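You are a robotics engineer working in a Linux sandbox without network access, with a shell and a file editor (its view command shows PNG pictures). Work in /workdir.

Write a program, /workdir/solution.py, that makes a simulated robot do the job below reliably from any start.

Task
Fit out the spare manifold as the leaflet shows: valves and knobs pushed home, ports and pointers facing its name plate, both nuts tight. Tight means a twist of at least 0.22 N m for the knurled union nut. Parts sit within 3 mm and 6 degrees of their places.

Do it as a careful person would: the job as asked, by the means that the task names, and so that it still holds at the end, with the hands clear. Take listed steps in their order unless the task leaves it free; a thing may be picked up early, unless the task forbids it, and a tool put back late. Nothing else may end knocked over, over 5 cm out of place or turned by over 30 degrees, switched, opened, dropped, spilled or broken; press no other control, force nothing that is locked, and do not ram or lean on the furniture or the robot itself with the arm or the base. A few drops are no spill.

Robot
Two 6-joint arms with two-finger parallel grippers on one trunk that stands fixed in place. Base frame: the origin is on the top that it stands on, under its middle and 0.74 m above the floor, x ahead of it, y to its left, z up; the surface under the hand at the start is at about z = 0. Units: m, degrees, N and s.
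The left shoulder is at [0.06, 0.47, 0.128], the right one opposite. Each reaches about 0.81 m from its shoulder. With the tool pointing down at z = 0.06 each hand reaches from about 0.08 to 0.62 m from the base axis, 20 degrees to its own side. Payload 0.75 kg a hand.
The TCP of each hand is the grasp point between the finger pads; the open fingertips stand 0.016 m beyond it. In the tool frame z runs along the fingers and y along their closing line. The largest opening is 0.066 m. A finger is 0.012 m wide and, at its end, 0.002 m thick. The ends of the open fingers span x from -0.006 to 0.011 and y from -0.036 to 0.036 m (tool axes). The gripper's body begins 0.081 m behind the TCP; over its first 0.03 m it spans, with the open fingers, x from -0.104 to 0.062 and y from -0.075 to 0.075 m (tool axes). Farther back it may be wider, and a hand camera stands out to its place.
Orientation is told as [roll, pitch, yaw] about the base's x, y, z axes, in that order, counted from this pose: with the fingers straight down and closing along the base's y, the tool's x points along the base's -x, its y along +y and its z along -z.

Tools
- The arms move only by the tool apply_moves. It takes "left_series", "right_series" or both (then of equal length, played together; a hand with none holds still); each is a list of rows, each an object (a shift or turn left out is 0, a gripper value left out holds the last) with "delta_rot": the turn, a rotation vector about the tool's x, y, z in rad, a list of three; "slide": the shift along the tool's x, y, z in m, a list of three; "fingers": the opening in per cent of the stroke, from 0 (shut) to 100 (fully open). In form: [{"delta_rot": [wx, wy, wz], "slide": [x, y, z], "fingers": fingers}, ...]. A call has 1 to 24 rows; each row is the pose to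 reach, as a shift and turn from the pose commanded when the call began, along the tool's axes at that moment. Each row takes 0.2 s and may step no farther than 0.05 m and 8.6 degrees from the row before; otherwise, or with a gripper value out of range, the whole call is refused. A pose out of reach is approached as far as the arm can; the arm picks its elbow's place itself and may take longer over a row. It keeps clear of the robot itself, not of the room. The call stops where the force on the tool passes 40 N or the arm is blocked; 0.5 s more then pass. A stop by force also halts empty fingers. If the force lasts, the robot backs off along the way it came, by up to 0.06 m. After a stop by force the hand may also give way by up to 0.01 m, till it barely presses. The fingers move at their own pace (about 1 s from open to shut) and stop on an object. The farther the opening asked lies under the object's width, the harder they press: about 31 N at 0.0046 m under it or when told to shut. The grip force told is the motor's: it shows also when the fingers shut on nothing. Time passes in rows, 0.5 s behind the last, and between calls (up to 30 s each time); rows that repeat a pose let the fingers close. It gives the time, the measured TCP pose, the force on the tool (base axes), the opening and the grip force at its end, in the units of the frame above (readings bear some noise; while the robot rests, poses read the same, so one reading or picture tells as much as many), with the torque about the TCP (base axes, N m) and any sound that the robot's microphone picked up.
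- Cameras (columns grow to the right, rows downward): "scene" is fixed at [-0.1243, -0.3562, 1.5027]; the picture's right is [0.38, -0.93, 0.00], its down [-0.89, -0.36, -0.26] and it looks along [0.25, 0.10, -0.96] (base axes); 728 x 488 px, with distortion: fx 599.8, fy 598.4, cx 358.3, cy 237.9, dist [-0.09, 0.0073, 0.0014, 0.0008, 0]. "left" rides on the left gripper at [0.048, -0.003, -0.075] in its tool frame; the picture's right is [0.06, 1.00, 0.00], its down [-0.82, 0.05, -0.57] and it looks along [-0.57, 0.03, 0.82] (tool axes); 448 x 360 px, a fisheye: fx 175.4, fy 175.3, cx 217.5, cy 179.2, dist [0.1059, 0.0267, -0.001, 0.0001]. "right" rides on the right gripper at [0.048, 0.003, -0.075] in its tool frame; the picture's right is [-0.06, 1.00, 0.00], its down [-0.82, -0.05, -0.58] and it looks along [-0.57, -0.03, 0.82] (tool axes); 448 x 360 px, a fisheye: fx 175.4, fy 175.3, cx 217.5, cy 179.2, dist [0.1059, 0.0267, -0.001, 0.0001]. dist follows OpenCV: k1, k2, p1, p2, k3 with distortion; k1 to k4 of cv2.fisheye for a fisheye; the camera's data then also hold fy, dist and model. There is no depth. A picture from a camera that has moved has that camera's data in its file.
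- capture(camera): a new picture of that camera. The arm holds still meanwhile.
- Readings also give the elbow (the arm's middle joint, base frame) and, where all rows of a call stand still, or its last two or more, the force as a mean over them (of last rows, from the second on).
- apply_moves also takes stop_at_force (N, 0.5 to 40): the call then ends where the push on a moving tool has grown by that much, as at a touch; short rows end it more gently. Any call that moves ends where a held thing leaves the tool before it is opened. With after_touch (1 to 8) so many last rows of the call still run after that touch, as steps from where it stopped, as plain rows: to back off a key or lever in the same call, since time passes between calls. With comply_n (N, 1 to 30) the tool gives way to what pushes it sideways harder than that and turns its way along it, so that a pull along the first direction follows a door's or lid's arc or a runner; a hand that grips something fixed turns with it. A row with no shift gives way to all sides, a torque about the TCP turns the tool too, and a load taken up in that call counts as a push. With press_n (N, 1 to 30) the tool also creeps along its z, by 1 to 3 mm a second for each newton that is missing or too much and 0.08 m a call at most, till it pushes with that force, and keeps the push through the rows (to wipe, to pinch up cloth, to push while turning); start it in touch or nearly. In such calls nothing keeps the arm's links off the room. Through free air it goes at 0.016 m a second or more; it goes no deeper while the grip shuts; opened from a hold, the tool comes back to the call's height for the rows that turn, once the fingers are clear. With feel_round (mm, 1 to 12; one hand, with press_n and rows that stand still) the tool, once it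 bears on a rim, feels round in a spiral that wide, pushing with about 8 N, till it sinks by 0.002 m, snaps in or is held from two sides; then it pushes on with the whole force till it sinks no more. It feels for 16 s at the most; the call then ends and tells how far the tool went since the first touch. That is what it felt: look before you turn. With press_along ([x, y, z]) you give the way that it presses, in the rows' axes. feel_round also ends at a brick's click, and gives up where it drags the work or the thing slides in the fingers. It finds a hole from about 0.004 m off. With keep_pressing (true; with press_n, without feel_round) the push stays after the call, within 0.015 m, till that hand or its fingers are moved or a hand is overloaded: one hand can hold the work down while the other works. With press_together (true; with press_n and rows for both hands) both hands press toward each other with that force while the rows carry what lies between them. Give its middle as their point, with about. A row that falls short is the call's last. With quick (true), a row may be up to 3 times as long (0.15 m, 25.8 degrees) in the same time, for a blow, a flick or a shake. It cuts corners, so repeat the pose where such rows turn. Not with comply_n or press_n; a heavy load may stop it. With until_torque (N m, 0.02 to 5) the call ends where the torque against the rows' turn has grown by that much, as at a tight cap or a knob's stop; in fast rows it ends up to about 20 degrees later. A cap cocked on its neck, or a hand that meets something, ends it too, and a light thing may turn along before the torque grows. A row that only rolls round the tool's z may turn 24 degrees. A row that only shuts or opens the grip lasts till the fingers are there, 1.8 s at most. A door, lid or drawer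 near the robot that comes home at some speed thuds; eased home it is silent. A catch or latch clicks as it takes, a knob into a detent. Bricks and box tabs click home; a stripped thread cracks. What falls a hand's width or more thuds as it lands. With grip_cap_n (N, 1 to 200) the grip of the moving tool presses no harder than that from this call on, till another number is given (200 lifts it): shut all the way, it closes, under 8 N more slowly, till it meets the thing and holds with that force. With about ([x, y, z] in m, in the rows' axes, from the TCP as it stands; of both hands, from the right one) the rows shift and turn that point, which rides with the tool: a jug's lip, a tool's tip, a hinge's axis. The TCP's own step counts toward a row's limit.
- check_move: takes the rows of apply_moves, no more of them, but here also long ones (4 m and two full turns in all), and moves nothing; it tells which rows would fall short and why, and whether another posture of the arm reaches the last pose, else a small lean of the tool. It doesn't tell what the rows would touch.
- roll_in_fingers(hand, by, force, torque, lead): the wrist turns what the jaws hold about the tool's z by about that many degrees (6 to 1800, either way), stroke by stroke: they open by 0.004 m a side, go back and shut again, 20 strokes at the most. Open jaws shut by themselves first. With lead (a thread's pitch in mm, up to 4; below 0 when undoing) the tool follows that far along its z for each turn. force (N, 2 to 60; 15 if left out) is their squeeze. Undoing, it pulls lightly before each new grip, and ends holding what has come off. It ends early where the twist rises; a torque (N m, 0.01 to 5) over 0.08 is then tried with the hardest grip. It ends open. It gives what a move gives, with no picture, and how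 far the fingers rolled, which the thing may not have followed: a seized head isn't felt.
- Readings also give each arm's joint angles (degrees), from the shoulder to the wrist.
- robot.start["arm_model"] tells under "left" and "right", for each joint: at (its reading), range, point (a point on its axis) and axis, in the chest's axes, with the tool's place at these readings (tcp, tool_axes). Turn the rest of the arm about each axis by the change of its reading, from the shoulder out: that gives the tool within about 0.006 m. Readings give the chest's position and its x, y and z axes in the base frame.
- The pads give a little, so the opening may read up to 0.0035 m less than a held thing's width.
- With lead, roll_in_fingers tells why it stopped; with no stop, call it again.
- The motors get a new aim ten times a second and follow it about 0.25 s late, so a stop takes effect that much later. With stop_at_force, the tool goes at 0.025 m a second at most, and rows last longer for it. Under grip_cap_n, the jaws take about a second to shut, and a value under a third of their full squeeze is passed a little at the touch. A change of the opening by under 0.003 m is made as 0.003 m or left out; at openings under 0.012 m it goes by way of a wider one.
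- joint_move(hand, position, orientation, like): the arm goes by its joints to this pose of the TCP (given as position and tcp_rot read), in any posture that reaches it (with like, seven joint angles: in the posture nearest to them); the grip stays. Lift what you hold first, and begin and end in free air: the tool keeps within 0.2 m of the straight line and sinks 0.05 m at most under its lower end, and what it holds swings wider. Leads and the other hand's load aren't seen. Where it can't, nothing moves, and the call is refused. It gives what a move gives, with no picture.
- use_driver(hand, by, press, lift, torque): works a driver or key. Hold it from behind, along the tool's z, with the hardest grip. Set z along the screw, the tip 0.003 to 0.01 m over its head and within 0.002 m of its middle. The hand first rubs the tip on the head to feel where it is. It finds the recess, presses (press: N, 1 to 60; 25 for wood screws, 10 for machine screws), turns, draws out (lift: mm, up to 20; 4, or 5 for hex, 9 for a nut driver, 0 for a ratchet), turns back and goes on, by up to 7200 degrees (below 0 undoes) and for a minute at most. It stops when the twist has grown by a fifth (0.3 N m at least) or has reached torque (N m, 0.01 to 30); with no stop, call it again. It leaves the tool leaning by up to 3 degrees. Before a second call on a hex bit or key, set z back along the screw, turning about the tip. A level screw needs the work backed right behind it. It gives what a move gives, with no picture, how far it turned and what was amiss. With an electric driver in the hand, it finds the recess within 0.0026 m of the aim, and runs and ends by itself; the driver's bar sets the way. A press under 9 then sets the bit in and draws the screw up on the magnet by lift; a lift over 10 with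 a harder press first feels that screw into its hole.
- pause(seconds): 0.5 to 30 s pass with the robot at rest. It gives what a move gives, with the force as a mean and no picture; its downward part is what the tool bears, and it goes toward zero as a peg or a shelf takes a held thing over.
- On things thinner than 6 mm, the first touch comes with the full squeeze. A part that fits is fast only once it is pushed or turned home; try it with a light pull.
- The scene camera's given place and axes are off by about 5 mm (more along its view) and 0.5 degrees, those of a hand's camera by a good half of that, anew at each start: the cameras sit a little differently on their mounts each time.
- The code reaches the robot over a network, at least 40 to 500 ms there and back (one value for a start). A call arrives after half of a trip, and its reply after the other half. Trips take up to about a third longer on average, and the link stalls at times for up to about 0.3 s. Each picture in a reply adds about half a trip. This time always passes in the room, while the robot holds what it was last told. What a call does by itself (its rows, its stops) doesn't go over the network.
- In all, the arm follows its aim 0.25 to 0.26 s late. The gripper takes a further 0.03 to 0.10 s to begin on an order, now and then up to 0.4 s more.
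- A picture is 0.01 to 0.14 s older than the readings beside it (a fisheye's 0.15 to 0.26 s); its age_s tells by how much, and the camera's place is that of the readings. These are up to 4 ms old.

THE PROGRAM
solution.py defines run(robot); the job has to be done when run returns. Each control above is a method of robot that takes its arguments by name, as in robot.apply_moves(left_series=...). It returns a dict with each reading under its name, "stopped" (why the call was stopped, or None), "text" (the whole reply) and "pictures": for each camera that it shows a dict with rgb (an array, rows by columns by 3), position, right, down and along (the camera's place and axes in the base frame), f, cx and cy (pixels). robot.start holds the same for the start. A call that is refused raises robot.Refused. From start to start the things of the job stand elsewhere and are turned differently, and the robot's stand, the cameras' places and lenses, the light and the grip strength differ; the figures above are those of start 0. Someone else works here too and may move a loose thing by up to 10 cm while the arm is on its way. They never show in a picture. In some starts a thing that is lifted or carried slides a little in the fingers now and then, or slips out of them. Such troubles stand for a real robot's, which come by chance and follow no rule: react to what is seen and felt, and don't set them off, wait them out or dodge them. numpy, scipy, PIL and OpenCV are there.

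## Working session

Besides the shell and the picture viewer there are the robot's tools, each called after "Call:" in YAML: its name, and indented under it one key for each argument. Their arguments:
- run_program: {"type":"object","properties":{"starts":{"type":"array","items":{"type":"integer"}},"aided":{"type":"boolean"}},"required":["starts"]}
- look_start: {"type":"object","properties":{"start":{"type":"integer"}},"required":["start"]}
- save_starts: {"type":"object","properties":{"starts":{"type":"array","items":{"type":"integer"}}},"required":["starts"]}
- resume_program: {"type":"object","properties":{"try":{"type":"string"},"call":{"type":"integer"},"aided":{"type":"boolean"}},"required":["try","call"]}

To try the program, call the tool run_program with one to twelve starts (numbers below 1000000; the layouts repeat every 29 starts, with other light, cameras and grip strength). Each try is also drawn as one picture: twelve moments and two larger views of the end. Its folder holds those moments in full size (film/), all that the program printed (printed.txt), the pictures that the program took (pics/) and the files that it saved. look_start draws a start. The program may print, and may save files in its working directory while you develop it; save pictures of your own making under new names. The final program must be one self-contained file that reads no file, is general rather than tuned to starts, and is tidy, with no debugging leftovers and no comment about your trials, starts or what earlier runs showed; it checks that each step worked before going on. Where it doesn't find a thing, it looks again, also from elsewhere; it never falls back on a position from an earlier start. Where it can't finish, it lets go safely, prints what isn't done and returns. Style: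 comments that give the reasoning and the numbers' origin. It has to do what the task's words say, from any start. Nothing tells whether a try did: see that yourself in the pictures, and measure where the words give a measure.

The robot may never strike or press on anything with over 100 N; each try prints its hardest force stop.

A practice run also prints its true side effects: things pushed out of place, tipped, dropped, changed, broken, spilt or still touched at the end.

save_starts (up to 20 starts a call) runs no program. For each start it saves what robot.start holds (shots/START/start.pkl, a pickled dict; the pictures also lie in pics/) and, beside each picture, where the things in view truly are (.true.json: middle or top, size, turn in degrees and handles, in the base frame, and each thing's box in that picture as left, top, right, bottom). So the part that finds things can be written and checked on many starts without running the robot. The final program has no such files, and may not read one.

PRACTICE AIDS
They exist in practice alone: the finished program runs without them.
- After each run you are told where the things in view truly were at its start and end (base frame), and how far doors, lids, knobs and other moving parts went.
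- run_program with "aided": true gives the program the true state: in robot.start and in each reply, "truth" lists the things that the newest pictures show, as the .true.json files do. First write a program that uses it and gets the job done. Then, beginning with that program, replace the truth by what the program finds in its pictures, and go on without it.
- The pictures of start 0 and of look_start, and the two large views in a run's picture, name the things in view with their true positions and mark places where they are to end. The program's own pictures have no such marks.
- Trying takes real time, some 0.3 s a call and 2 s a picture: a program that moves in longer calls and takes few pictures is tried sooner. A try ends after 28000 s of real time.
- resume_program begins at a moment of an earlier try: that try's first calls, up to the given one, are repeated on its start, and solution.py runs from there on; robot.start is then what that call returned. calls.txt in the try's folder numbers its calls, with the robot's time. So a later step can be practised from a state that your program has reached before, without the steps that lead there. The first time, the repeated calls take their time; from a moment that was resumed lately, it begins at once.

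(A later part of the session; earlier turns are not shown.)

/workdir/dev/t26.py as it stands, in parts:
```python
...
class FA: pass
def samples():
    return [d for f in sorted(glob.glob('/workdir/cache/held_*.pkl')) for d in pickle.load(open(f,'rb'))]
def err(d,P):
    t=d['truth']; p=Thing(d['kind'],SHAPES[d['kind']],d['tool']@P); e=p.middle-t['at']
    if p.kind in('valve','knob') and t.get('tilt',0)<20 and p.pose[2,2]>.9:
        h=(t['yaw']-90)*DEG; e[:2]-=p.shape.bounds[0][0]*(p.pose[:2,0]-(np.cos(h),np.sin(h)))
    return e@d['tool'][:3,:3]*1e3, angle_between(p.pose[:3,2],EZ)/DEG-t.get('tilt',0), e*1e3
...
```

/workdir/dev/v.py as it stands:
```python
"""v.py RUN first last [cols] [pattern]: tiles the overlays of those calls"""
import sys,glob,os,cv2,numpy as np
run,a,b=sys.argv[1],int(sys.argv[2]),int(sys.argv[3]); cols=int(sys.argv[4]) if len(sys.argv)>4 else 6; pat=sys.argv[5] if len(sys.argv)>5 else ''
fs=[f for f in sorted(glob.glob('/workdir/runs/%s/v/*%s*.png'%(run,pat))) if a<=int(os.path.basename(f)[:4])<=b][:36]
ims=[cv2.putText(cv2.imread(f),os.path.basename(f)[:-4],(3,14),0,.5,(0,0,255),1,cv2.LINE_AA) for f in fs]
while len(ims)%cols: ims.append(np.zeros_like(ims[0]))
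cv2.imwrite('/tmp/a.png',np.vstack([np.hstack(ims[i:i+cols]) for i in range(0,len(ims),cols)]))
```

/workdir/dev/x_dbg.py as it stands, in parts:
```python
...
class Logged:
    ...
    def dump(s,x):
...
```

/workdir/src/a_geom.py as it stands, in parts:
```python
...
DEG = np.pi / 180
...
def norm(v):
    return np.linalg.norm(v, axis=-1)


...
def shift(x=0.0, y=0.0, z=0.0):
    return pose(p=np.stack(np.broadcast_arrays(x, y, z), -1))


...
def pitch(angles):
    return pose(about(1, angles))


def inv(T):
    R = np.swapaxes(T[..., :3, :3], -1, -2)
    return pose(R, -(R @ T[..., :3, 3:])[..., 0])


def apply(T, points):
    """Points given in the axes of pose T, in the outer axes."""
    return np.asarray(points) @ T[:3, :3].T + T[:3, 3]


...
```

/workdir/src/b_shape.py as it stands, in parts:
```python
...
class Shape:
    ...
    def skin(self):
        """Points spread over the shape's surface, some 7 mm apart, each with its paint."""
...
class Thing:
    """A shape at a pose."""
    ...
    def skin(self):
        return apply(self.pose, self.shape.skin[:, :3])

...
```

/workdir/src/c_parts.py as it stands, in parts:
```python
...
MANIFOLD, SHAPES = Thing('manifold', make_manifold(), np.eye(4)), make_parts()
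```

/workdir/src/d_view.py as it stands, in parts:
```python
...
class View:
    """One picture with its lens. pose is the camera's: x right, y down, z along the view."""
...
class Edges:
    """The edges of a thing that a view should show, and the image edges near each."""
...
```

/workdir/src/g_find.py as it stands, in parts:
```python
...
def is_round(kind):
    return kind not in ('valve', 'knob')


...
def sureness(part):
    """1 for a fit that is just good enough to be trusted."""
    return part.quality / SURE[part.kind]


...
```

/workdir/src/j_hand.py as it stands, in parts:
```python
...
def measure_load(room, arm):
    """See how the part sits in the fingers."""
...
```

```bash
cd /workdir; python dev/v.py 024_start65 176 234 6; cat dev/t26.py dev/harvest.py; grep -B3 -A1 "sunk" runs/024_start59/dbg.txt | awk '$1>=380 && $1<=480' | cut -c1-140 | grep -v "^--" | head -30
```

```text
"""measure_load on the harvested samples: errors against the truth, in tool axes"""
import lib
from lib import *
class FA: pass
def samples():
    return [d for f in sorted(glob.glob('/workdir/cache/held_*.pkl')) for d in pickle.load(open(f,'rb'))]
def err(d,P):
    t=d['truth']; p=Thing(d['kind'],SHAPES[d['kind']],d['tool']@P); e=p.middle-t['at']
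    if p.kind in('valve','knob') and t.get('tilt',0)<20 and p.pose[2,2]>.9:
        h=(t['yaw']-90)*DEG; e[:2]-=p.shape.bounds[0][0]*(p.pose[:2,0]-(np.cos(h),np.sin(h)))
    return e@d['tool'][:3,:3]*1e3, angle_between(p.pose[:3,2],EZ)/DEG-t.get('tilt',0), e*1e3
def run_all(kinds,S=None):
    out=[]; last=None
    for d in S or samples():
        if d['kind'] not in kinds or not d['truth']: continue
        a=FA(); a.width=d['width']; a.tool=d['tool']; a.grasp=d['grasp']; a.name=d['arm']
        cont=last is not None and np.allclose(last['after'],d['before'])
        a.load=load if cont else Thing(d['kind'],SHAPES[d['kind']],d['before']); load=a.load
        a.sight=sight if cont else None
        v=View(d['view'][0]); v.clear=d['view'][1]; v.tool=d['tool']
        r=FA(); r.look=lambda arm:v; r.things=lambda:[MANIFOLD]+[Thing(k,SHAPES[k],T) for k,T in d['things']]
        lib.measure_load(r,a); sight=a.sight; last=d; d['new']=a.load.pose; d['v']=v; d['cont']=cont; out.append(d)
    return out
def report(R,key='new',show=3.0):
    for kind in SHAPES:
        for name,sel in (('seat',lambda d:d['truth']['at'][2]>.1 and abs(d['truth']['at'][0])<.04 and d['truth'].get('tilt',0)<20),):
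            X=[d for d in R if d['kind']==kind and sel(d)]
            if not X: continue
            E=np.array([err(d,d[key])[0] for d in X]); T=np.array([err(d,d[key])[1] for d in X]); H=np.array([norm(err(d,d[key])[2][:2]) for d in X])
            print(kind,name,len(X),'mean',E.mean(0),'sd',E.std(0),'tilt sd %.1f'%T.std(),'horiz rms %.2f >2mm: %d >3mm: %d'%(np.sqrt((H**2).mean()),(H>2).sum(),(H>3).sum()),[(d['run'][-2:],d['n']) for d,h in zip(X,H) if h>show][:8])
if __name__=='__main__':
    R=run_all(sys.argv[1].split(',') if sys.argv[1]!='all' else list(SHAPES)); report(R)
def crop(d,key='new',dots=True,N=240):
    view=d['v']; p=Thing(d['kind'],SHAPES[d['kind']],d['tool']@d[key])
    u=view.project(p.skin); c=(u.min(0)+u.max(0))/2; h=max(30,np.ptp(u,axis=0).max()*.7); s=N/(2*h)
    M=np.array([[s,0,N/2-s*c[0]],[0,s,N/2-s*c[1]]]); im=cv2.warpAffine((255*(view.rgb[...,::-1]/255.)**.7).astype(np.uint8),M,(N,N),flags=cv2.INTER_CUBIC)
    if dots:
        for x in Edges(view,p,gap=3/s*2).uv: cv2.circle(im,tuple(int(v*16) for v in M@np.r_[x,1]),12,(0,255,0),-1,cv2.LINE_AA,4)
    return im
def show(R,sel,cols=6):
    X=[d for d in R if sel(d)][:24]
    tile([crop(d) for d in X],cols,(240,240),names=['%s:%d %s'%(d['run'][-2:],d['n'],np.round(err(d,d['new'])[0][[0,2]],1)) for d in X])
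"""harvest.py SOLUTION RUN...: replays logs with the code that made them, dumps the inputs of measure_load"""
import sys,pickle,os,builtins
sys.path.insert(0,'/workdir/dev')
from lib import Replay,End
for run in sys.argv[2:]:
    G={'__name__':'sol'}; exec(compile(open(sys.argv[1]).read(),'sol','exec'),G); D=G['_D']; D.write=False; out=[]
    ML=G['_ML']
    def dumpview(v): return ({'rgb':v.rgb,'f':v.focal[0],'fy':v.focal[1],'cx':v.centre[0],'cy':v.centre[1],'dist':v.dist,'model':'fisheye','right':v.pose[:3,0],'down':v.pose[:3,1],'along':v.pose[:3,2],'position':v.pose[:3,3]},v.clear)
    def ml(room,arm):
        before=arm.load.pose; L=room.look; got=[]
        room.look=lambda a:got.append(L(a)) or got[-1]
        try: ML(room,arm)
        finally: room.look=L
        c=[t for t in D.truth if G['_NAMES'].get(t['name'])==arm.load.kind]; p=arm.load.at(arm.tool@arm.load.pose)
        import numpy as np
        t=min(c,key=lambda t:np.linalg.norm(np.array(t['centre'])-(.28,D.y,0)-p.middle)) if c and D.y is not None else None
        if t: t=dict(t,at=np.array(t['centre'])-(.28,D.y,0))
        out.append(dict(run=run,n=D.n,kind=arm.load.kind,view=dumpview(got[0]),tool=arm.tool,before=before,after=arm.load.pose,grasp=arm.grasp.copy(),width=arm.width,truth=t,arm=arm.name,
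             things=[(t.kind,t.pose) for t in room.parts]))
    G['_ML']=ml
    try: G['run'](Replay('/workdir/runs/'+run))
    except End as e: print('END',e)
    pickle.dump(out,open('/workdir/cache/held_%s.pkl'%run,'wb')); print(run,len(out),flush=True)
384 796s   sink from [ 1.  -1.9 19.3] q [ -84.2   20.9  120.7   99.1   67.9 -140.3]
387 808s   STOPPED stopped in row 3 (left hand): it sank and bears again, or is held from two sides; the commanded pose is now the measured 
387 808s   press 6 [-1.8 96.6 99.5] F [ 1.4 -1.1  0.8] w27.8
387 808s   sunk [ 1.  -0.   5.2] F [ 1.4 -1.1  0.8] w27.8
389 810s   anchor moved [-0. -0.  0.] in 1.0 s
422 876s   held w28.5 vs plan [ 0.9 -0.  -2.4  0.8  0.8  0.6] vs last [0. 0. 0. 0. 0. 0.] valve[-16.5  95.3 141.8] tilt1 hd180 s1.45(e0.73) 
426 880s   held w28.5 vs plan [ 0.9 -0.  -2.4  0.8  0.8  0.6] vs last [0. 0. 0. 0. 0. 0.] valve[-19.5  95.8 132. ] tilt0 hd180 s1.49(e0.75) 
427 882s   sink from [ 0.6  0.7 17.9] q [-60.2  22.4  81.9   1.3  75.8 -46.1]
430 886s   sunk [-0.2 -0.1  1.4] F [ 1.2 -1.8  6.4] w28.5
436 893s  examine valve 1 z74.3 xy [ 0.1 -0.1] valve[-19.1  96.  113.1] tilt1 hd180 s1.52(e0.79) axerr[-0.1 -0.   0.1] tt1 dh-0 2
473 957s   sink from [-0.9 -0.5 14.9] q [  83.4   25.7  111.7 -109.1   55.8  137.5]
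476 962s   STOPPED stopped in row 3 (right hand): it sank and bears again, or is held from two sides; the commanded pose is now the measured
476 962s   press 6 [-1.9 30.7 98.5] F [-0.8 -0.9 -0.9] w27.8
476 962s   sunk [ 0.3 -0.8  6.3] F [-0.8 -0.9 -0.9] w27.8
478 965s   anchor moved [ 0. -0.  0.] in 1.1 s
```

View /tmp/a.png

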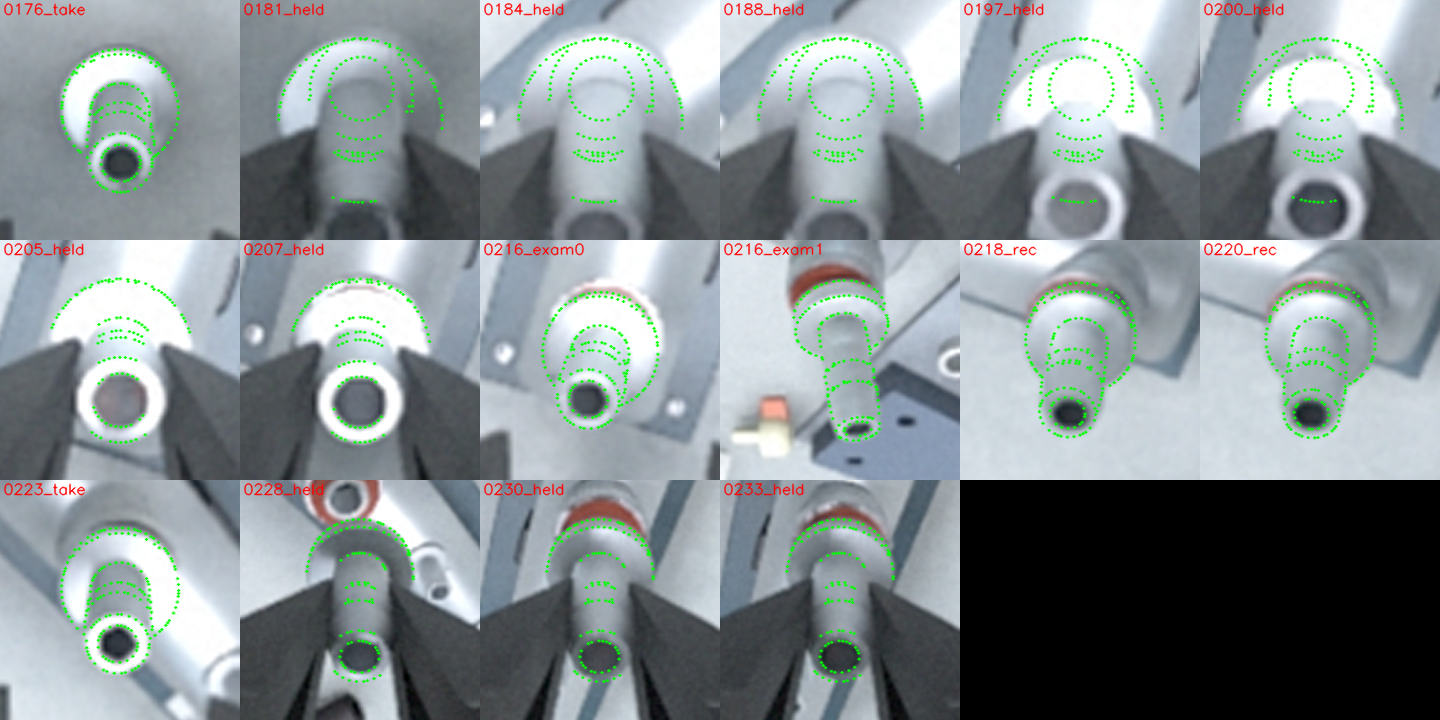

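```bash
cd /workdir; export OMP_NUM_THREADS=1; ls cache/held_*; sed -i "s/D.write=False; out=\[\]/D.write=False; D.troubles=99; out=[]/" dev/harvest.py; (python dev/harvest.py runs/024_start59/solution.py 024_start59 024_start60 024_start61 024_start62 > /tmp/o1 2>&1 &  python dev/harvest.py runs/024_start59/solution.py 024_start63 024_start65 024_start96 > /tmp/o2 2>&1; wait); cat /tmp/o1 /tmp/o2
```

```text
cache/held_022_start29.pkl
cache/held_022_start35.pkl
cache/held_022_start37.pkl
cache/held_022_start44.pkl
cache/held_022_start48.pkl
cache/held_022_start51.pkl
3 troubles; The manifold is fitted out.; t 1793 cpu 111 s, 409 MB
024_start59 58
0 troubles; The manifold is fitted out.; t 1550 cpu 206 s, 582 MB
024_start60 46
0 troubles; The manifold is fitted out.; t 1307 cpu 331 s, 582 MB
024_start61 48
END 
024_start62 16
1 troubles; The manifold is fitted out.; t 1244 cpu 95 s, 397 MB
024_start63 48
2 troubles; The manifold is fitted out.; t 1711 cpu 256 s, 601 MB
024_start65 53
3 troubles; The manifold is fitted out.; t 1706 cpu 336 s, 601 MB
024_start96 46
```

```bash
cd /workdir; export OMP_NUM_THREADS=1; sed -i "s/r=FA(); r.look/r=FA(); r.fallen=None; r.look/" dev/t26.py; cat > dev/t32.py <<'E'
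"""candidates of measure_load, with and without made-up slides"""
import lib,t26
from lib import *
from t26 import *
S=[d for d in samples() if d['truth']]; half=int(sys.argv[1]); rng=np.random.default_rng(half); out=[]
RT=lib.rated; got=[]
def rated_(views,p,o):
    p=RT(views,p,o); p.n=len(Edges(views[0],p,o).points); got.append(p); return p
lib.rated=rated_
SU_=lib.sureness
for d in S[half::2]:
    good=d['after'].copy()
    if d['run']=='024_start65' and 181<=d['n']<=188: good=inv(d['grasp']['pose'])
    e,t,_=err(d,good)
    if norm(e)>3 or abs(t)>5 and d['truth'].get('tilt',0)<20: continue
    for slide in (0,1):
        B=good
        if slide:
            c=(good@d['grasp']['band'])[:3,3]; B=shift(*c)@shift(rng.normal()*.003,0,rng.normal()*.006)@pitch(rng.normal()*14*DEG)@shift(*-c)@good
        else: B=shift(rng.normal()*.001,0,rng.normal()*.0015)@good
        a=FA(); a.width=d['width']; a.tool=d['tool']; a.grasp=d['grasp']; a.name=d['arm']; a.load=Thing(d['kind'],SHAPES[d['kind']],B); a.sight=None
        v=View(d['view'][0]); v.clear=d['view'][1]
        r=FA(); r.look=lambda arm:v; r.things=lambda:[MANIFOLD]+[Thing(k,SHAPES[k],T) for k,T in d['things']]
        got.clear(); lib.sureness=lambda p:0; lib.measure_load(r,a); lib.sureness=SU_
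        sk=SHAPES[d['kind']].skin[:,:3]
        def dist(A,B):
            if is_round(d['kind']): P=np.array([[0,0,sk[:,2].min()-.004],[0,0,sk[:,2].max()+.004]])
            else: P=sk
            return np.sqrt((norm(apply(A,P)-apply(B,P))**2).mean())*1e3
        out.append(dict(kind=d['kind'],run=d['run'],n=d['n'],slide=slide,e0=dist(B,good),c=[(sureness(p),p.n,dist(p.pose,d['tool']@good),dist(p.pose,d['tool']@B)) for p in got]))
pickle.dump(out,open('/tmp/c%d.pkl'%half,'wb'))
E
cd dev; time (python t32.py 0 & python t32.py 1; wait)
```

```text
real	0m48.900s
user	1m34.657s
sys	0m1.703s
```

```bash
cd /workdir; ls; ls src dev; wc -l src/*; cat dev/t32.py
```

```text
cache
dev
old
pics
runs
shots
solution.py
src
start0
dev:
ba.py
ba_finger.py
ba_man.py
ba_part.py
base.py
both.sh
build.py
calls.py
cam.py
d.sh
harvest.py
kerr.py
kerr2.py
kin.py
lag.py
lastlook.py
lib.py
man.pkl
mont.py
ortho.py
poses.pkl
press.py
rp.py
shots.py
sub.py
t1.py
t2.py
t20.py
t21.py
t22.py
t23.py
t24.py
t25.py
t26.py
t27.py
t3.py
t30.py
t31.py
t32.py
t4.py
t5.py
t6.py
t7.py
t8.py
tri.py
v.py
x1.py
x2.py
x3.py
x4.py
x5.py
x6.py
x7.py
x8.py
x9.py
x_dbg.py
x_exp.py
x_log.py
x_only.py
x_probe.py

src:
a_geom.py
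b_shape.py
c_parts.py
d_view.py
e_arm.py
f_room.py
g_find.py
h_survey.py
i_plan.py
j_hand.py
k_job.py
l_run.py
   130 src/a_geom.py
   240 src/b_shape.py
    63 src/c_parts.py
   242 src/d_view.py
   332 src/e_arm.py
   130 src/f_room.py
   256 src/g_find.py
   147 src/h_survey.py
   148 src/i_plan.py
   192 src/j_hand.py
   295 src/k_job.py
    24 src/l_run.py
  2199 total
"""candidates of measure_load, with and without made-up slides"""
import lib,t26
from lib import *
from t26 import *
S=[d for d in samples() if d['truth']]; half=int(sys.argv[1]); rng=np.random.default_rng(half); out=[]
RT=lib.rated; got=[]
def rated_(views,p,o):
    p=RT(views,p,o); p.n=len(Edges(views[0],p,o).points); got.append(p); return p
lib.rated=rated_
SU_=lib.sureness
for d in S[half::2]:
    good=d['after'].copy()
    if d['run']=='024_start65' and 181<=d['n']<=188: good=inv(d['grasp']['pose'])
    e,t,_=err(d,good)
    if norm(e)>3 or abs(t)>5 and d['truth'].get('tilt',0)<20: continue
    for slide in (0,1):
        B=good
        if slide:
            c=(good@d['grasp']['band'])[:3,3]; B=shift(*c)@shift(rng.normal()*.003,0,rng.normal()*.006)@pitch(rng.normal()*14*DEG)@shift(*-c)@good
        else: B=shift(rng.normal()*.001,0,rng.normal()*.0015)@good
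        a=FA(); a.width=d['width']; a.tool=d['tool']; a.grasp=d['grasp']; a.name=d['arm']; a.load=Thing(d['kind'],SHAPES[d['kind']],B); a.sight=None
        v=View(d['view'][0]); v.clear=d['view'][1]
        r=FA(); r.look=lambda arm:v; r.things=lambda:[MANIFOLD]+[Thing(k,SHAPES[k],T) for k,T in d['things']]
        got.clear(); lib.sureness=lambda p:0; lib.measure_load(r,a); lib.sureness=SU_
        sk=SHAPES[d['kind']].skin[:,:3]
        def dist(A,B):
            if is_round(d['kind']): P=np.array([[0,0,sk[:,2].min()-.004],[0,0,sk[:,2].max()+.004]])
            else: P=sk
            return np.sqrt((norm(apply(A,P)-apply(B,P))**2).mean())*1e3
        out.append(dict(kind=d['kind'],run=d['run'],n=d['n'],slide=slide,e0=dist(B,good),c=[(sureness(p),p.n,dist(p.pose,d['tool']@good),dist(p.pose,d['tool']@B)) for p in got]))
pickle.dump(out,open('/tmp/c%d.pkl'%half,'wb'))
```

```bash
cd /workdir; cat src/j_hand.py
```

```text
# ---------------------------------------------------------------------------------------------
# Handling a part: taking it, seeing how it sits in the fingers, and setting it down.
# ---------------------------------------------------------------------------------------------

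HOVER = 14 * MM                                # a carried part stops this far above its first touch
# Where a part catches on a rim, it is tried again so far off (mm): along the line of sight, on which its place is least sure, and across.
OFFSETS = [(0, 0), (0, 0), (1.5, 0), (-1.5, 0), (0, 1.5), (0, -1.5), (3, 0), (-3, 0)]


def lose(room, part):
    """The part isn't where it was thought to be: look for it round there."""
    room.parts.remove(part)
    search_near(room, part.middle)
    raise Trouble(f'a {part.kind} was not where it had been seen')


def review(room, view, part):
    """Someone may have moved a part: see that those round this one are still there."""
    for other in room.parts[:]:
        if other is not part and other.middle[2] < 0.06 and norm(other.middle - part.middle) < 0.15:
            others = room.things(other)
            if visible(view, other, others) > 0.9 and sureness(refit([view], other, others, 3, 5)) < 0.45:
                lose(room, other)


def inspect(room, part, unlike=()):
    """Look at a loose part closely, and take over how it really lies."""
    view = room.look_at(part.middle, 0.17, unlike=unlike, slant=25 * DEG)
    if view is None:
        return []
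    views, others = [view, *unlike], room.things(part)
    seen = recognise(views, [], others, part)
    if sureness(seen) < 1 and not unlike:
        return inspect(room, part, views)
    if sureness(seen) < 0.7:
        lose(room, part)
    part.pose = seen.pose
    review(room, view, part)
    return views


def opening_for(arm, tool, width, things):
    """The widest opening round a part of that width that leaves the fingers as much room as a narrow one."""
    openings = width + np.linspace(WIDE, NARROW, 5)
    q = arm.solve(tool @ shift(z=-np.array([0.004, 0.015, 0.03])))
    spare = np.array([arm.room_at(q, opening, things).min() for opening in openings])
    return openings[np.argmax(spare >= min(spare[-1], 5 * MM) - 0.2 * MM)]


def close_in(arm, tool, back):
    """From so far back along its z, bring the tool to that pose; where something is in the way, back out."""
    arm.settle(tool @ shift(z=-back), 2.5 * MM, 2)
    arm.settle(tool, 1.5 * MM, 3, pace=8 * MM)
    if arm.miss(tool) > 3.5 * MM:
        arm.adrift = True
        arm.line(tool @ shift(z=-BACK))
        raise Trouble('the fingers met something')


def let_go(arm, opening):
    arm.grip(opening)
    arm.line(arm.tool @ shift(z=-BACK), pace=12 * MM, rest=1)


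def take(room, arm, part, grasp, views):
    """Grip the part and lift it. The last look, along the fingers, leaves little of the arm's errors between hand and part."""
    others = room.things(part)
    opening = opening_for(arm, part.pose @ grasp['pose'], grasp['width'], others)
    room.travel(arm, arm.solve(part.pose @ grasp['pose'] @ shift(z=-BACK)), opening, rest=1)
    view = room.look(arm)
    # A sight from above tells height and tilt poorly, so those are mostly kept.
    seen = refit([view], refit([view, *views], part, others, (2, 2, 0.7), (2, 2, 5)), others, (1.5, 1.5, 0.4), (1, 1, 2))
    if sureness(seen) < 0.6:
        lose(room, part)
    part.pose, tool = seen.pose, seen.pose @ grasp['pose']
    if arm.room_at(arm.solve(tool), opening, others) < 0.5 * MM:      # keep the fingertips off what it lies on
        tool = tool @ shift(z=-1.5 * MM)
    part.failed.append(tool[:3, :3])           # till it has worked
    close_in(arm, tool, 0.032)
    arm.grip(0)
    if not -7 * MM < arm.width - grasp['width'] < 4 * MM:            # the pads give by up to 3.5 mm
        let_go(arm, max(opening, arm.width + NARROW))
        raise Trouble(f'the fingers did not close on the {part.kind} as planned')
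    room.parts.remove(part)
    arm.load, arm.grasp, arm.sight, part.failed = part, grasp, None, []
    part.pose = inv(arm.tool) @ part.pose
    arm.line(shift(z=LIFT) @ arm.tool, pace=10 * MM, rest=1)
    measure_load(room, arm)


def check_load(room, arm):
    if arm.width < arm.grasp['width'] / 2:
        room.fallen, arm.load = arm.load.at(arm.tool @ arm.load.pose), None
        raise Trouble(f'a {room.fallen.kind} slipped out of the fingers')


def present_grasp(arm):
    return grasp_table(inv(arm.load.pose)[None], arm.grasp['width'], arm.grasp['band'])


def has_slid(old, new, part, elsewhere):
    """Whether the part's edges in the old view have left their pixels in the new one, as they would with the part elsewhere.
    The camera rides with the hand, so this holds whatever the light and the background do."""
    edges = Edges(old, part)
    before, strength = edges.search(1.5, count=1)
    edges.view = new
    after, still = edges.search(2.5)
    telling = strength[:, 0] * (abs(edges.jacobian @ step_between(part.pose, elsewhere.pose)) > 1.2)
    return telling @ (still * (abs(after - before) < 0.5)).max(1) < 0.3 * telling.sum()     # 0.6 stay on a part at rest


def measure_load(room, arm):
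    """See how the part sits in the fingers."""
    check_load(room, arm)
    view, load, things = room.look(arm), arm.load, room.things()
    # The pads centre the band and set the axis square to the closing line; it may slide and pivot between them.
    band = load.pose @ arm.grasp['band']
    middle, axis = band[:3, 3] * (1, 0, 1), unit(band[:3, 2] * (1, 0, 1))
    pads = arm.tool @ pose(np.c_[np.cross(EY, axis), EY, axis], middle)
    guess = load.at(arm.tool @ pose(swing(band[:3, 2], axis) @ band[:3, :3], middle) @ inv(arm.grasp['band']))
    between_pads = inv(guess.pose) @ pads
    if load.kind == 'valve':                   # the grip flattens its rubber by up to 5 mm; the pads give by 0.9 mm
        share = min((arm.width + 0.9 * MM) / arm.grasp['width'], 1)
        guess.shape = Squashed(load.shape, between_pads[:3, 3], between_pads[:3, 1], share)
    # Only a knob's pointer shows its roll; a valve's port is mostly behind a finger.
    roll = 2 if load.kind == 'knob' else 0.2

    def fitted(start, mm, degrees):
        stiffness = known_to((mm, 0.3, mm), (1.5, degrees, roll * degrees), inv(between_pads))
        return rated([view], fit([view], start, stiffness, (10, 6, 3, 2), things, guess.pose), things)

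    seen = fitted(guess, 2, 3)
    if sureness(seen) < 0.9:
        tries = sweep([view], guess, pads, spread_of((5, 0.3, 5), (1, 15, 8 * roll)), things)[:3]
        seen = max([seen] + [fitted(start, 6, 15) for start in tries], key=lambda part: part.quality * (1 + 0.15 * (part is seen)))
    # The first sight, against the bare bench, is the best; it is kept till the part has slid.
    if arm.sight:
        arm.sight.pose = view.pose
    if sureness(seen) > 0.8 and (arm.sight is None or has_slid(arm.sight, view, guess, seen)):
        load.pose, arm.sight = inv(arm.tool) @ seen.pose, view


def hover(room, arm, goals):
    """Bring the held part over the best of the goals and see it there; gives that goal.
    If it sits so deep in the fingers that they would touch first, it may be let go 3 mm higher."""
    things, chosen = room.things(), None
    for _ in range(4):
        exact, higher = (goals.rate(arm, present_grasp(arm), things, up)[:, 0] for up in (0, 3 * MM))
        costs = np.minimum(exact, higher + 4)
        if np.isinf(costs.min(initial=np.inf)):
            break
        if chosen is not None and np.isfinite(costs[chosen]):
            return goals.poses[chosen]
        chosen = costs.argmin()
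        room.travel(arm, arm.solve(shift(z=goals.entry + HOVER) @ goals.poses[chosen] @ inv(arm.load.pose)), rest=1)
        measure_load(room, arm)
    raise Trouble(f'the {arm.load.kind} sits in the fingers so that it cannot be set down there')


def sink(arm, tool, entry):
    """Lower the tool towards that pose in short steps; gives how far above it the tool ends. It presses
    with about 0.7 N for each mm that it is held up, and some 8 N take a part over a chamfer."""
    for height in np.append(np.arange(entry - 5 * MM, 2 * MM, -7 * MM), -0.5 * MM):
        if arm.line(shift(z=height) @ tool, pace=4 * MM) or arm.tool[2, 3] - tool[2, 3] > height + 8 * MM:
            break
    # The bores of valves and knobs narrow at a ledge, 6 mm short of where the part rests. It is felt past that.
    if not is_round(arm.load.kind) and 3 * MM < arm.tool[2, 3] - tool[2, 3] < entry - 3 * MM:
        arm.send([arm.aim] * 3, press_n=6, feel_round=3, press_along=(-arm.tool[2, :3]).tolist())
    return arm.tool[2, 3] - tool[2, 3]


def put(room, arm, goals):
    """Set the held part down at the best of the goals and let go; on the bench any touch will do."""
    part = arm.load
    for along, across in OFFSETS:
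        goal = hover(room, arm, goals)
        if goals.entry:
            arm.settle(shift(z=goals.entry + 5 * MM) @ goal @ inv(part.pose), 1.2 * MM, 3, rest=1)
            measure_load(room, arm)
        sight = yaw(heading((goal - arm.tool @ arm.mount)[:3, 3]))
        tool = shift(*apply(sight, (along * MM, across * MM, 0))) @ goal @ inv(part.pose)
        arm.settle(shift(z=goals.entry + 4 * MM) @ tool, 1.5 * MM, 2)
        if (short := sink(arm, tool, goals.entry)) < goals.play:
            break
        arm.line(shift(z=goals.entry + HOVER) @ tool, pace=8 * MM)
    else:
        raise Trouble(f'the {part.kind} did not go down into its place')
    check_load(room, arm)
    opening = opening_for(arm, tool, arm.grasp['width'], room.things())
    arm.load, part.pose = None, shift(z=short) @ goal
    room.parts.append(part)
    let_go(arm, opening)
```

```bash
cd /workdir; cat src/k_job.py src/l_run.py
```

```text
# ---------------------------------------------------------------------------------------------
# The job: the leaflet's steps, each checked before the next.
# ---------------------------------------------------------------------------------------------

# Heights of a part's origin over the bench in mm: at its first touch; where it has gone in far enough (a valve
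# or knob may bind before it is down); where it is let go; where it then rests; and when it is fast.
HEIGHTS = {'ring': (96, 97.8, 94.5, 92, 92), 'nipple': (98, 97.3, 94, 94, 94), 'plug': (98, 97.3, 94, 94, 94),
           'nut': (134, 90.3, 87, 87, 80.7), 'valve': (88.3, 82, 73.5, 74.1, 65.8), 'knob': (164.6, 156, 151.5, 152.2, 143.9)}
TOPS = {'valve': VALVE_LENGTH * MM, 'knob': HEAD_HEIGHT * MM}
ASKEW = 4.5 * DEG                              # the 6 allowed, less what the pictures may be off by
PITCH, STROKE = 2 * MM, 300 * DEG              # the nuts' thread; how far the wrist turns in one grip
ELBOW_ROOM = Thing('room', Shape().bulk((-85, -230, 0), (85, 230, 50)), np.eye(4))     # no part is cleared away to here
TIGHT = 0.36                                   # N m: the 0.22 asked, and up to 0.14 that the wrist's friction adds to the reading


class Seat:
    """A place on the manifold, and how far the work there has got."""

    def __init__(self, kind, y, name, under=None):
        self.kind, self.y, self.name, self.under = kind, y * MM, name, under
        self.entry, self.enough, self.release, self.loose, self.home = np.array(HEIGHTS[kind]) * MM
        self.part, self.pushed, self.done, self.tries = None, False, False, 0

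    def pose_at(self, z, turned=0.0):
        """Ports and pointers face the name plate, at -x."""
        return shift(0, self.y, z) @ yaw(np.pi + turned)

    def turned(self):
        return 0.0 if is_round(self.kind) else wrap(heading(self.part.pose[:3, 0]) - np.pi)

    def goals(self, things):
        """The part may be set on at any turn from which it can be turned home past its neighbours."""
        poses, costs, free = self.pose_at(self.release, TURNS), np.zeros(len(TURNS)), slice(None)
        if not is_round(self.kind):
            beside = [thing for thing in things if thing.kind == self.kind and abs(thing.pose[1, 3] - self.y) > 0.02]
            touch = TURNS[gaps(placed(poses, SHAPES[self.kind].skin[:, :3]), beside).min(1) < 3 * MM]
            free = (TURNS > touch[touch < 0].max(initial=-9)) & (TURNS < touch[touch > 0].min(initial=9))
            costs = 0.1 * abs(TURNS) + 0.5 * (TURNS != 0)
        return Goals(poses[free], costs[free], self.entry - self.release, self.enough - self.release)


def make_seats():
    """In the leaflet's order; left and right as seen from the name plate's side."""
    rings = [Seat('ring', PORT_Y, 'left centring ring'), Seat('ring', -PORT_Y, 'right centring ring')]
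    ends = [Seat('nipple', PORT_Y, 'hose nipple', rings[0]), Seat('plug', -PORT_Y, 'blanking plug', rings[1])]
    nuts = [Seat('nut', PORT_Y, 'left union nut', ends[0]), Seat('nut', -PORT_Y, 'right union nut', ends[1])]
    valves = [Seat('valve', y, f'valve {n + 1}') for n, y in enumerate(SPIGOT_YS)]
    knobs = [Seat('knob', y, f'knob {n + 1}', valves[n]) for n, y in enumerate(SPIGOT_YS)]
    return rings + ends + nuts + valves + knobs


def examine(room, seat, height):
    """See from two sides that the seat's part stands on its axis, at that height or its last one; gives its true height."""
    part, others = seat.part, room.things(seat.part)
    guesses = [part.at(seat.pose_at(z, seat.turned())) for z in (height, part.pose[2, 3])]
    views = [room.look(room.working)]
    for _ in range(2):
        view = room.look_at(part.middle, 0.15, unlike=views, slant=50 * DEG)
        views += [view] if view else []
        seen = max((refit(views, guess, others, (2, 2, 4), (3, 3, 10), (10, 6, 3, 2)) for guess in guesses), key=sureness)
        if sureness(seen) < 0.9:
            seen = max([seen, *shaken(views, seen, others)], key=lambda fitted: fitted.quality * (1 + 0.15 * (fitted is seen)))
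        beside, tilt = norm(seen.pose[:2, 3] - (0, seat.y)), angle_between(seen.pose[:3, 2], EZ)
        highest = seat.loose + 2.5 * MM if is_round(seat.kind) else seat.enough + 1.5 * MM
        if beside < 2.5 * MM and tilt < 7 * DEG and seat.home - 3 * MM < seen.pose[2, 3] < highest and sureness(seen) > 0.6:
            part.pose = seat.pose_at(seen.pose[2, 3], heading(seen.pose[:3, 0]) - np.pi)
            return seen.pose[2, 3]
    if seat.pushed:                            # it has snapped on and can't have gone: the sight was poor
        part.pose = guesses[0].pose
        return height
    seat.part, seat.done = None, False
    if sureness(seen) < 0.6:
        lose(room, part)
    part.pose = seen.pose
    raise Trouble(f'the {seat.name} does not sit right')


def set_on(room, seat, part):
    """The part should now stand loosely on the seat; for a ring, nipple or plug that is all."""
    seat.part = part
    examine(room, seat, seat.loose)
    seat.done = seat.loose == seat.home


def move(room, part, planner):
    """Look at a loose part, take it and set it down as the planner says; gives the goals that it went to."""
    views = inspect(room, part)
    things = room.things(part)
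    plan = planner(holds_of(room, part, things), things)
    if np.isinf(plan.cost):
        raise Trouble(f'no hand can take the {part.kind} and set it down')
    take(room, plan.arm, part, plan.grasp, views)
    put(room, plan.arm, plan.goals)
    return plan.goals


def bring(room, seat, loose):
    """Take the handiest of the loose parts to the seat, or a stage nearer to it."""
    def cost(part):
        things = room.things(part)
        holds = holds_of(room, part, things)
        # Parts are taken from the seat's own side first, which leaves the others to the seats still to come.
        return min(direct_plan(room, holds, goals, things).cost, taking_cost(holds) + 8) - 3 * np.sign(seat.y) * part.middle[1] + part.troubles

    goals = seat.goals(room.things())
    part = min(loose, key=cost) if len(loose) > 1 else loose[0]
    part.troubles += 1
    if move(room, part, lambda holds, things: plan_for(room, seat.kind, holds, goals, things)) is goals:
        set_on(room, seat, part)
    part.troubles -= 1


def from_above(room, seat, height, opening, turns, sides=(0, 180, 15, -15, 165, -165), aside=0.0):
    """Bring a hand over the seat, on one of these sides of the part, so that it can follow the part through these turns.
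    Gives the arm and the tool's pose with its fingertips at that height and its z on the seat's axis, or aside of it."""
    grasps = grasp_table(yaw(np.array(sides) * DEG) @ pitch(np.pi) @ shift(-aside, 0, -TIP_Z * MM), opening - NARROW)
    poses, things = seat.pose_at(height, np.array(turns)), room.things(seat.part)
    costs = np.array([hold_costs(arm, poses, grasps, things).max(0) + 0.2 * (arm is not room.working) for arm in room.arms])
    if np.isinf(costs.min()):
        raise Trouble(f'no hand reaches the {seat.name} from above')
    which, side = np.unravel_index((costs + 0.02 * np.arange(len(sides))).argmin(), costs.shape)
    arm, tool = room.arms[which], poses[0] @ grasps['pose'][side]
    room.travel(arm, arm.solve(tool @ shift(z=-BACK)), opening, rest=1)
    room.look(arm)
    return arm, tool


def turn_home(room, seat):
    """Turn a valve or knob by its top till it faces the name plate."""
    height, opening = seat.part.pose[2, 3], BANDS[seat.kind][0][1] * MM + WIDE
    arm, tool = from_above(room, seat, height + TOPS[seat.kind] - 14 * MM, opening, np.linspace(seat.turned(), 0, 19))
    close_in(arm, tool, 0.022)
    arm.grip(0)
    arm.line(arm.tool @ yaw(seat.turned()), rest=1, until_torque=0.3)
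    let_go(arm, opening)
    seat.part.pose = seat.pose_at(height)
    examine(room, seat, height)


def push_home(room, seat):
    """Push with the fingertips, since a grip slides at about the force that is needed. On a valve they stand on either side of its bore."""
    top = seat.part.pose[2, 3] + TOPS[seat.kind]
    arm, tool = from_above(room, seat, top, 0.02 if seat.kind == 'valve' else 0.0, [0.0], aside=PAD_X * MM)
    arm.settle(tool @ shift(z=-5 * MM), 1.2 * MM, 3)
    arm.line(tool)
    for force in (12, 18, 23, 27):
        stopped = arm.send([arm.aim] * 9, press_n=force)
        snapped = 'snap' in str(room.link.readings.get('heard'))
        if stopped or snapped:
            break
    # The command has crept up to 45 mm below the tool, by an amount that isn't told.
    arm.send([arm.aim @ shift(z=-back) for back in np.arange(1, 7) * 0.016])
    seat.pushed = snapped
    seat.pushed = examine(room, seat, seat.home) < seat.home + (4 if snapped else 2) * MM
    if not seat.pushed:
        raise Trouble(f'the {seat.name} did not go home')


def run_down(arm, tool, turn):
    """One stroke of the wrist with the nut in the grip; tells whether it met a rising twist."""
    for angle in np.linspace(0, STROKE, 5)[1:]:
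        goal = tool @ yaw(angle) @ shift(z=PITCH * angle / (2 * np.pi))
        if arm.line(goal, turn=turn, until_torque=0.2) or arm.reading('ft_torque')[2] > 0.3:
            return True
    return False


def tighten(arm, tool):
    """A seated nut's twist rises by 0.04 N m a degree, so it is turned in small steps; gives the largest twist."""
    twists = []
    for angle in np.arange(3, 28, 3) * DEG:
        stopped = arm.line(tool @ yaw(angle), rest=1)
        twists.append(arm.reading('ft_torque')[2])
        if stopped or twists[-1] > TIGHT + 0.08:
            break
    return max(twists)


def screw_down(room, seat):
    """Turn the nut with the wrist, stroke by stroke, till it is tight."""
    opening = BANDS['nut'][0][1] * MM + 12 * MM
    arm, tool = from_above(room, seat, seat.loose + 5 * MM, opening, [0.0], TURNS / DEG)
    tool = tool @ yaw(-STROKE / 2 - arm.solve(tool)[5])
    if arm.room_at(arm.solve(tool @ yaw(np.linspace(0, STROKE, 21))), opening, room.things(seat.part)).min() < MM:
        raise Trouble(f'the hand has no room to turn the {seat.name}')
    room.travel(arm, arm.solve(tool @ shift(z=-BACK)), rest=1)
    room.look(arm)
    close_in(arm, tool, 0.028)
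    seated, twist = False, 0.0
    for stroke in range(9):
        arm.grip(0)
        if seated:
            seated, twist = False, tighten(arm, tool)
        else:
            # It seats after about three turns. The stop comes 0.25 s late, so from then on the wrist goes slowly.
            seated = run_down(arm, tool, (7.5 if stroke < 2 else 4) * DEG)
        if twist > TIGHT:
            break
        arm.grip(opening)
        arm.swing_to(arm.solve(tool))
        arm.settle(tool, 1.2 * MM, 3)
    let_go(arm, opening)
    height = examine(room, seat, seat.home)
    seat.done = twist > TIGHT and height < seat.home + 3 * MM
    if not seat.done:
        raise Trouble(f'the {seat.name} is not tight: {twist:.2f} N m')


def fasten(room, seat):
    """The next step for a part that stands at its seat."""
    if seat.kind == 'nut':
        screw_down(room, seat)
    elif abs(seat.turned()) > (ASKEW if seat.pushed else ASKEW / 1.5):
        turn_home(room, seat)
    elif not seat.pushed:
        push_home(room, seat)
    else:
        seat.done = True


def check_turns(room, seats):
    """The work on its neighbours may have turned a valve or knob; its seat is then open again."""
    for seat in seats:
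        if seat.pushed:
            examine(room, seat, seat.home)
            seat.done = abs(seat.turned()) <= ASKEW


def put_aside(room, arm, seat):
    """After a trouble, put down what the hand still holds, so that it can be taken anew."""
    measure_load(room, arm)
    holds, things = [(arm, present_grasp(arm))], room.things()
    plan = staging_plan(room, arm.load.kind, holds, seat.goals(things), things)
    if np.isinf(plan.cost):
        raise Trouble(f'there is no place to put the {arm.load.kind} down')
    put(room, arm, plan.goals)


def find_fallen(room, seat):
    """A part that has slipped out lies near where that happened, unless it fell onto its seat."""
    part, room.fallen = room.fallen, None
    if part.kind == seat.kind and norm(part.pose[:2, 3] - (0, seat.y)) < 0.015:
        room.parts.append(part)
        set_on(room, seat, part)
    else:
        search_near(room, part.middle)


def in_the_way(room, loose, fitted):
    """A loose valve or knob that the hands could hardly take once the fitted ones stand on the manifold, or None.
    It must then have eight good grasps, since a millimetre of doubt may rule out the best few."""
    for part in loose:
        near = norm(np.maximum(abs(part.middle[:2]) - (0, PORT_Y), 0)) < 0.13
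        if near and not is_round(part.kind) and not part.looked_after:
            part.looked_after = True
            now, later = (taking_cost(holds_of(room, part, room.things(part) + more), 7) for more in ([], fitted))
            if later >= max(5, now + 1.5):
                return part
    return None


def advance(room, seat, seats):
    """Do what the seat needs next, from what is known now."""
    loose = [part for part in room.parts if not any(part is s.part for s in seats)]
    fitted = [Thing(s.kind, SHAPES[s.kind], s.pose_at(s.home)) for s in seats]
    room.searches *= bool(missing(room))
    if holding := [arm for arm in room.arms if arm.load]:
        put_aside(room, holding[0], seat)
    elif room.fallen:
        find_fallen(room, seat)
    elif missing(room) and room.searches < 3:
        search_again(room)
    elif seat.part:
        fasten(room, seat)
    elif part := in_the_way(room, loose, fitted):
        move(room, part, lambda holds, things: direct_plan(room, holds, free_places(room, part.kind, things + [ELBOW_ROOM]), things))
    elif mine := [part for part in loose if part.kind == seat.kind]:
        bring(room, seat, mine)


def attempt(room, name, step, *arguments):
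    """Do a step and tell whether it worked; what went wrong is printed."""
    try:
        step(room, *arguments)
    except (Trouble, room.link.robot.Refused) as trouble:
        print(f'{name}: {trouble}')
        return False
    return True


def work(room, seats):
    """Always work at the first seat that is still open; each gets a limited number of tries."""
    while seat := next((s for s in seats if not s.done and s.tries < 16 and (s.under is None or s.under.done)), None):
        seat.tries += 1
        attempt(room, seat.name, advance, seat, seats)
def wind_up(room):
    """Put down whatever is still held, and take the hands clear."""
    for arm in room.arms:
        if arm.load:
            put(room, arm, free_places(room, arm.load.kind, room.things()))
    if room.working:
        room.park(room.working)


def take_stock(room):
    views = survey(room)
    find_scenery(room, views)
    search(room, views)


def run(robot):
    room, seats = Room(robot), make_seats()
    if attempt(room, 'Survey', take_stock):
        work(room, seats)
        attempt(room, 'Last check', check_turns, seats)
        work(room, seats)
    any(attempt(room, 'Winding up', wind_up) for _ in range(3))
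    left = [seat.name for seat in seats if not seat.done]
    print(f'Not done: {", ".join(left)}' if left else 'The manifold is fitted out.')
```

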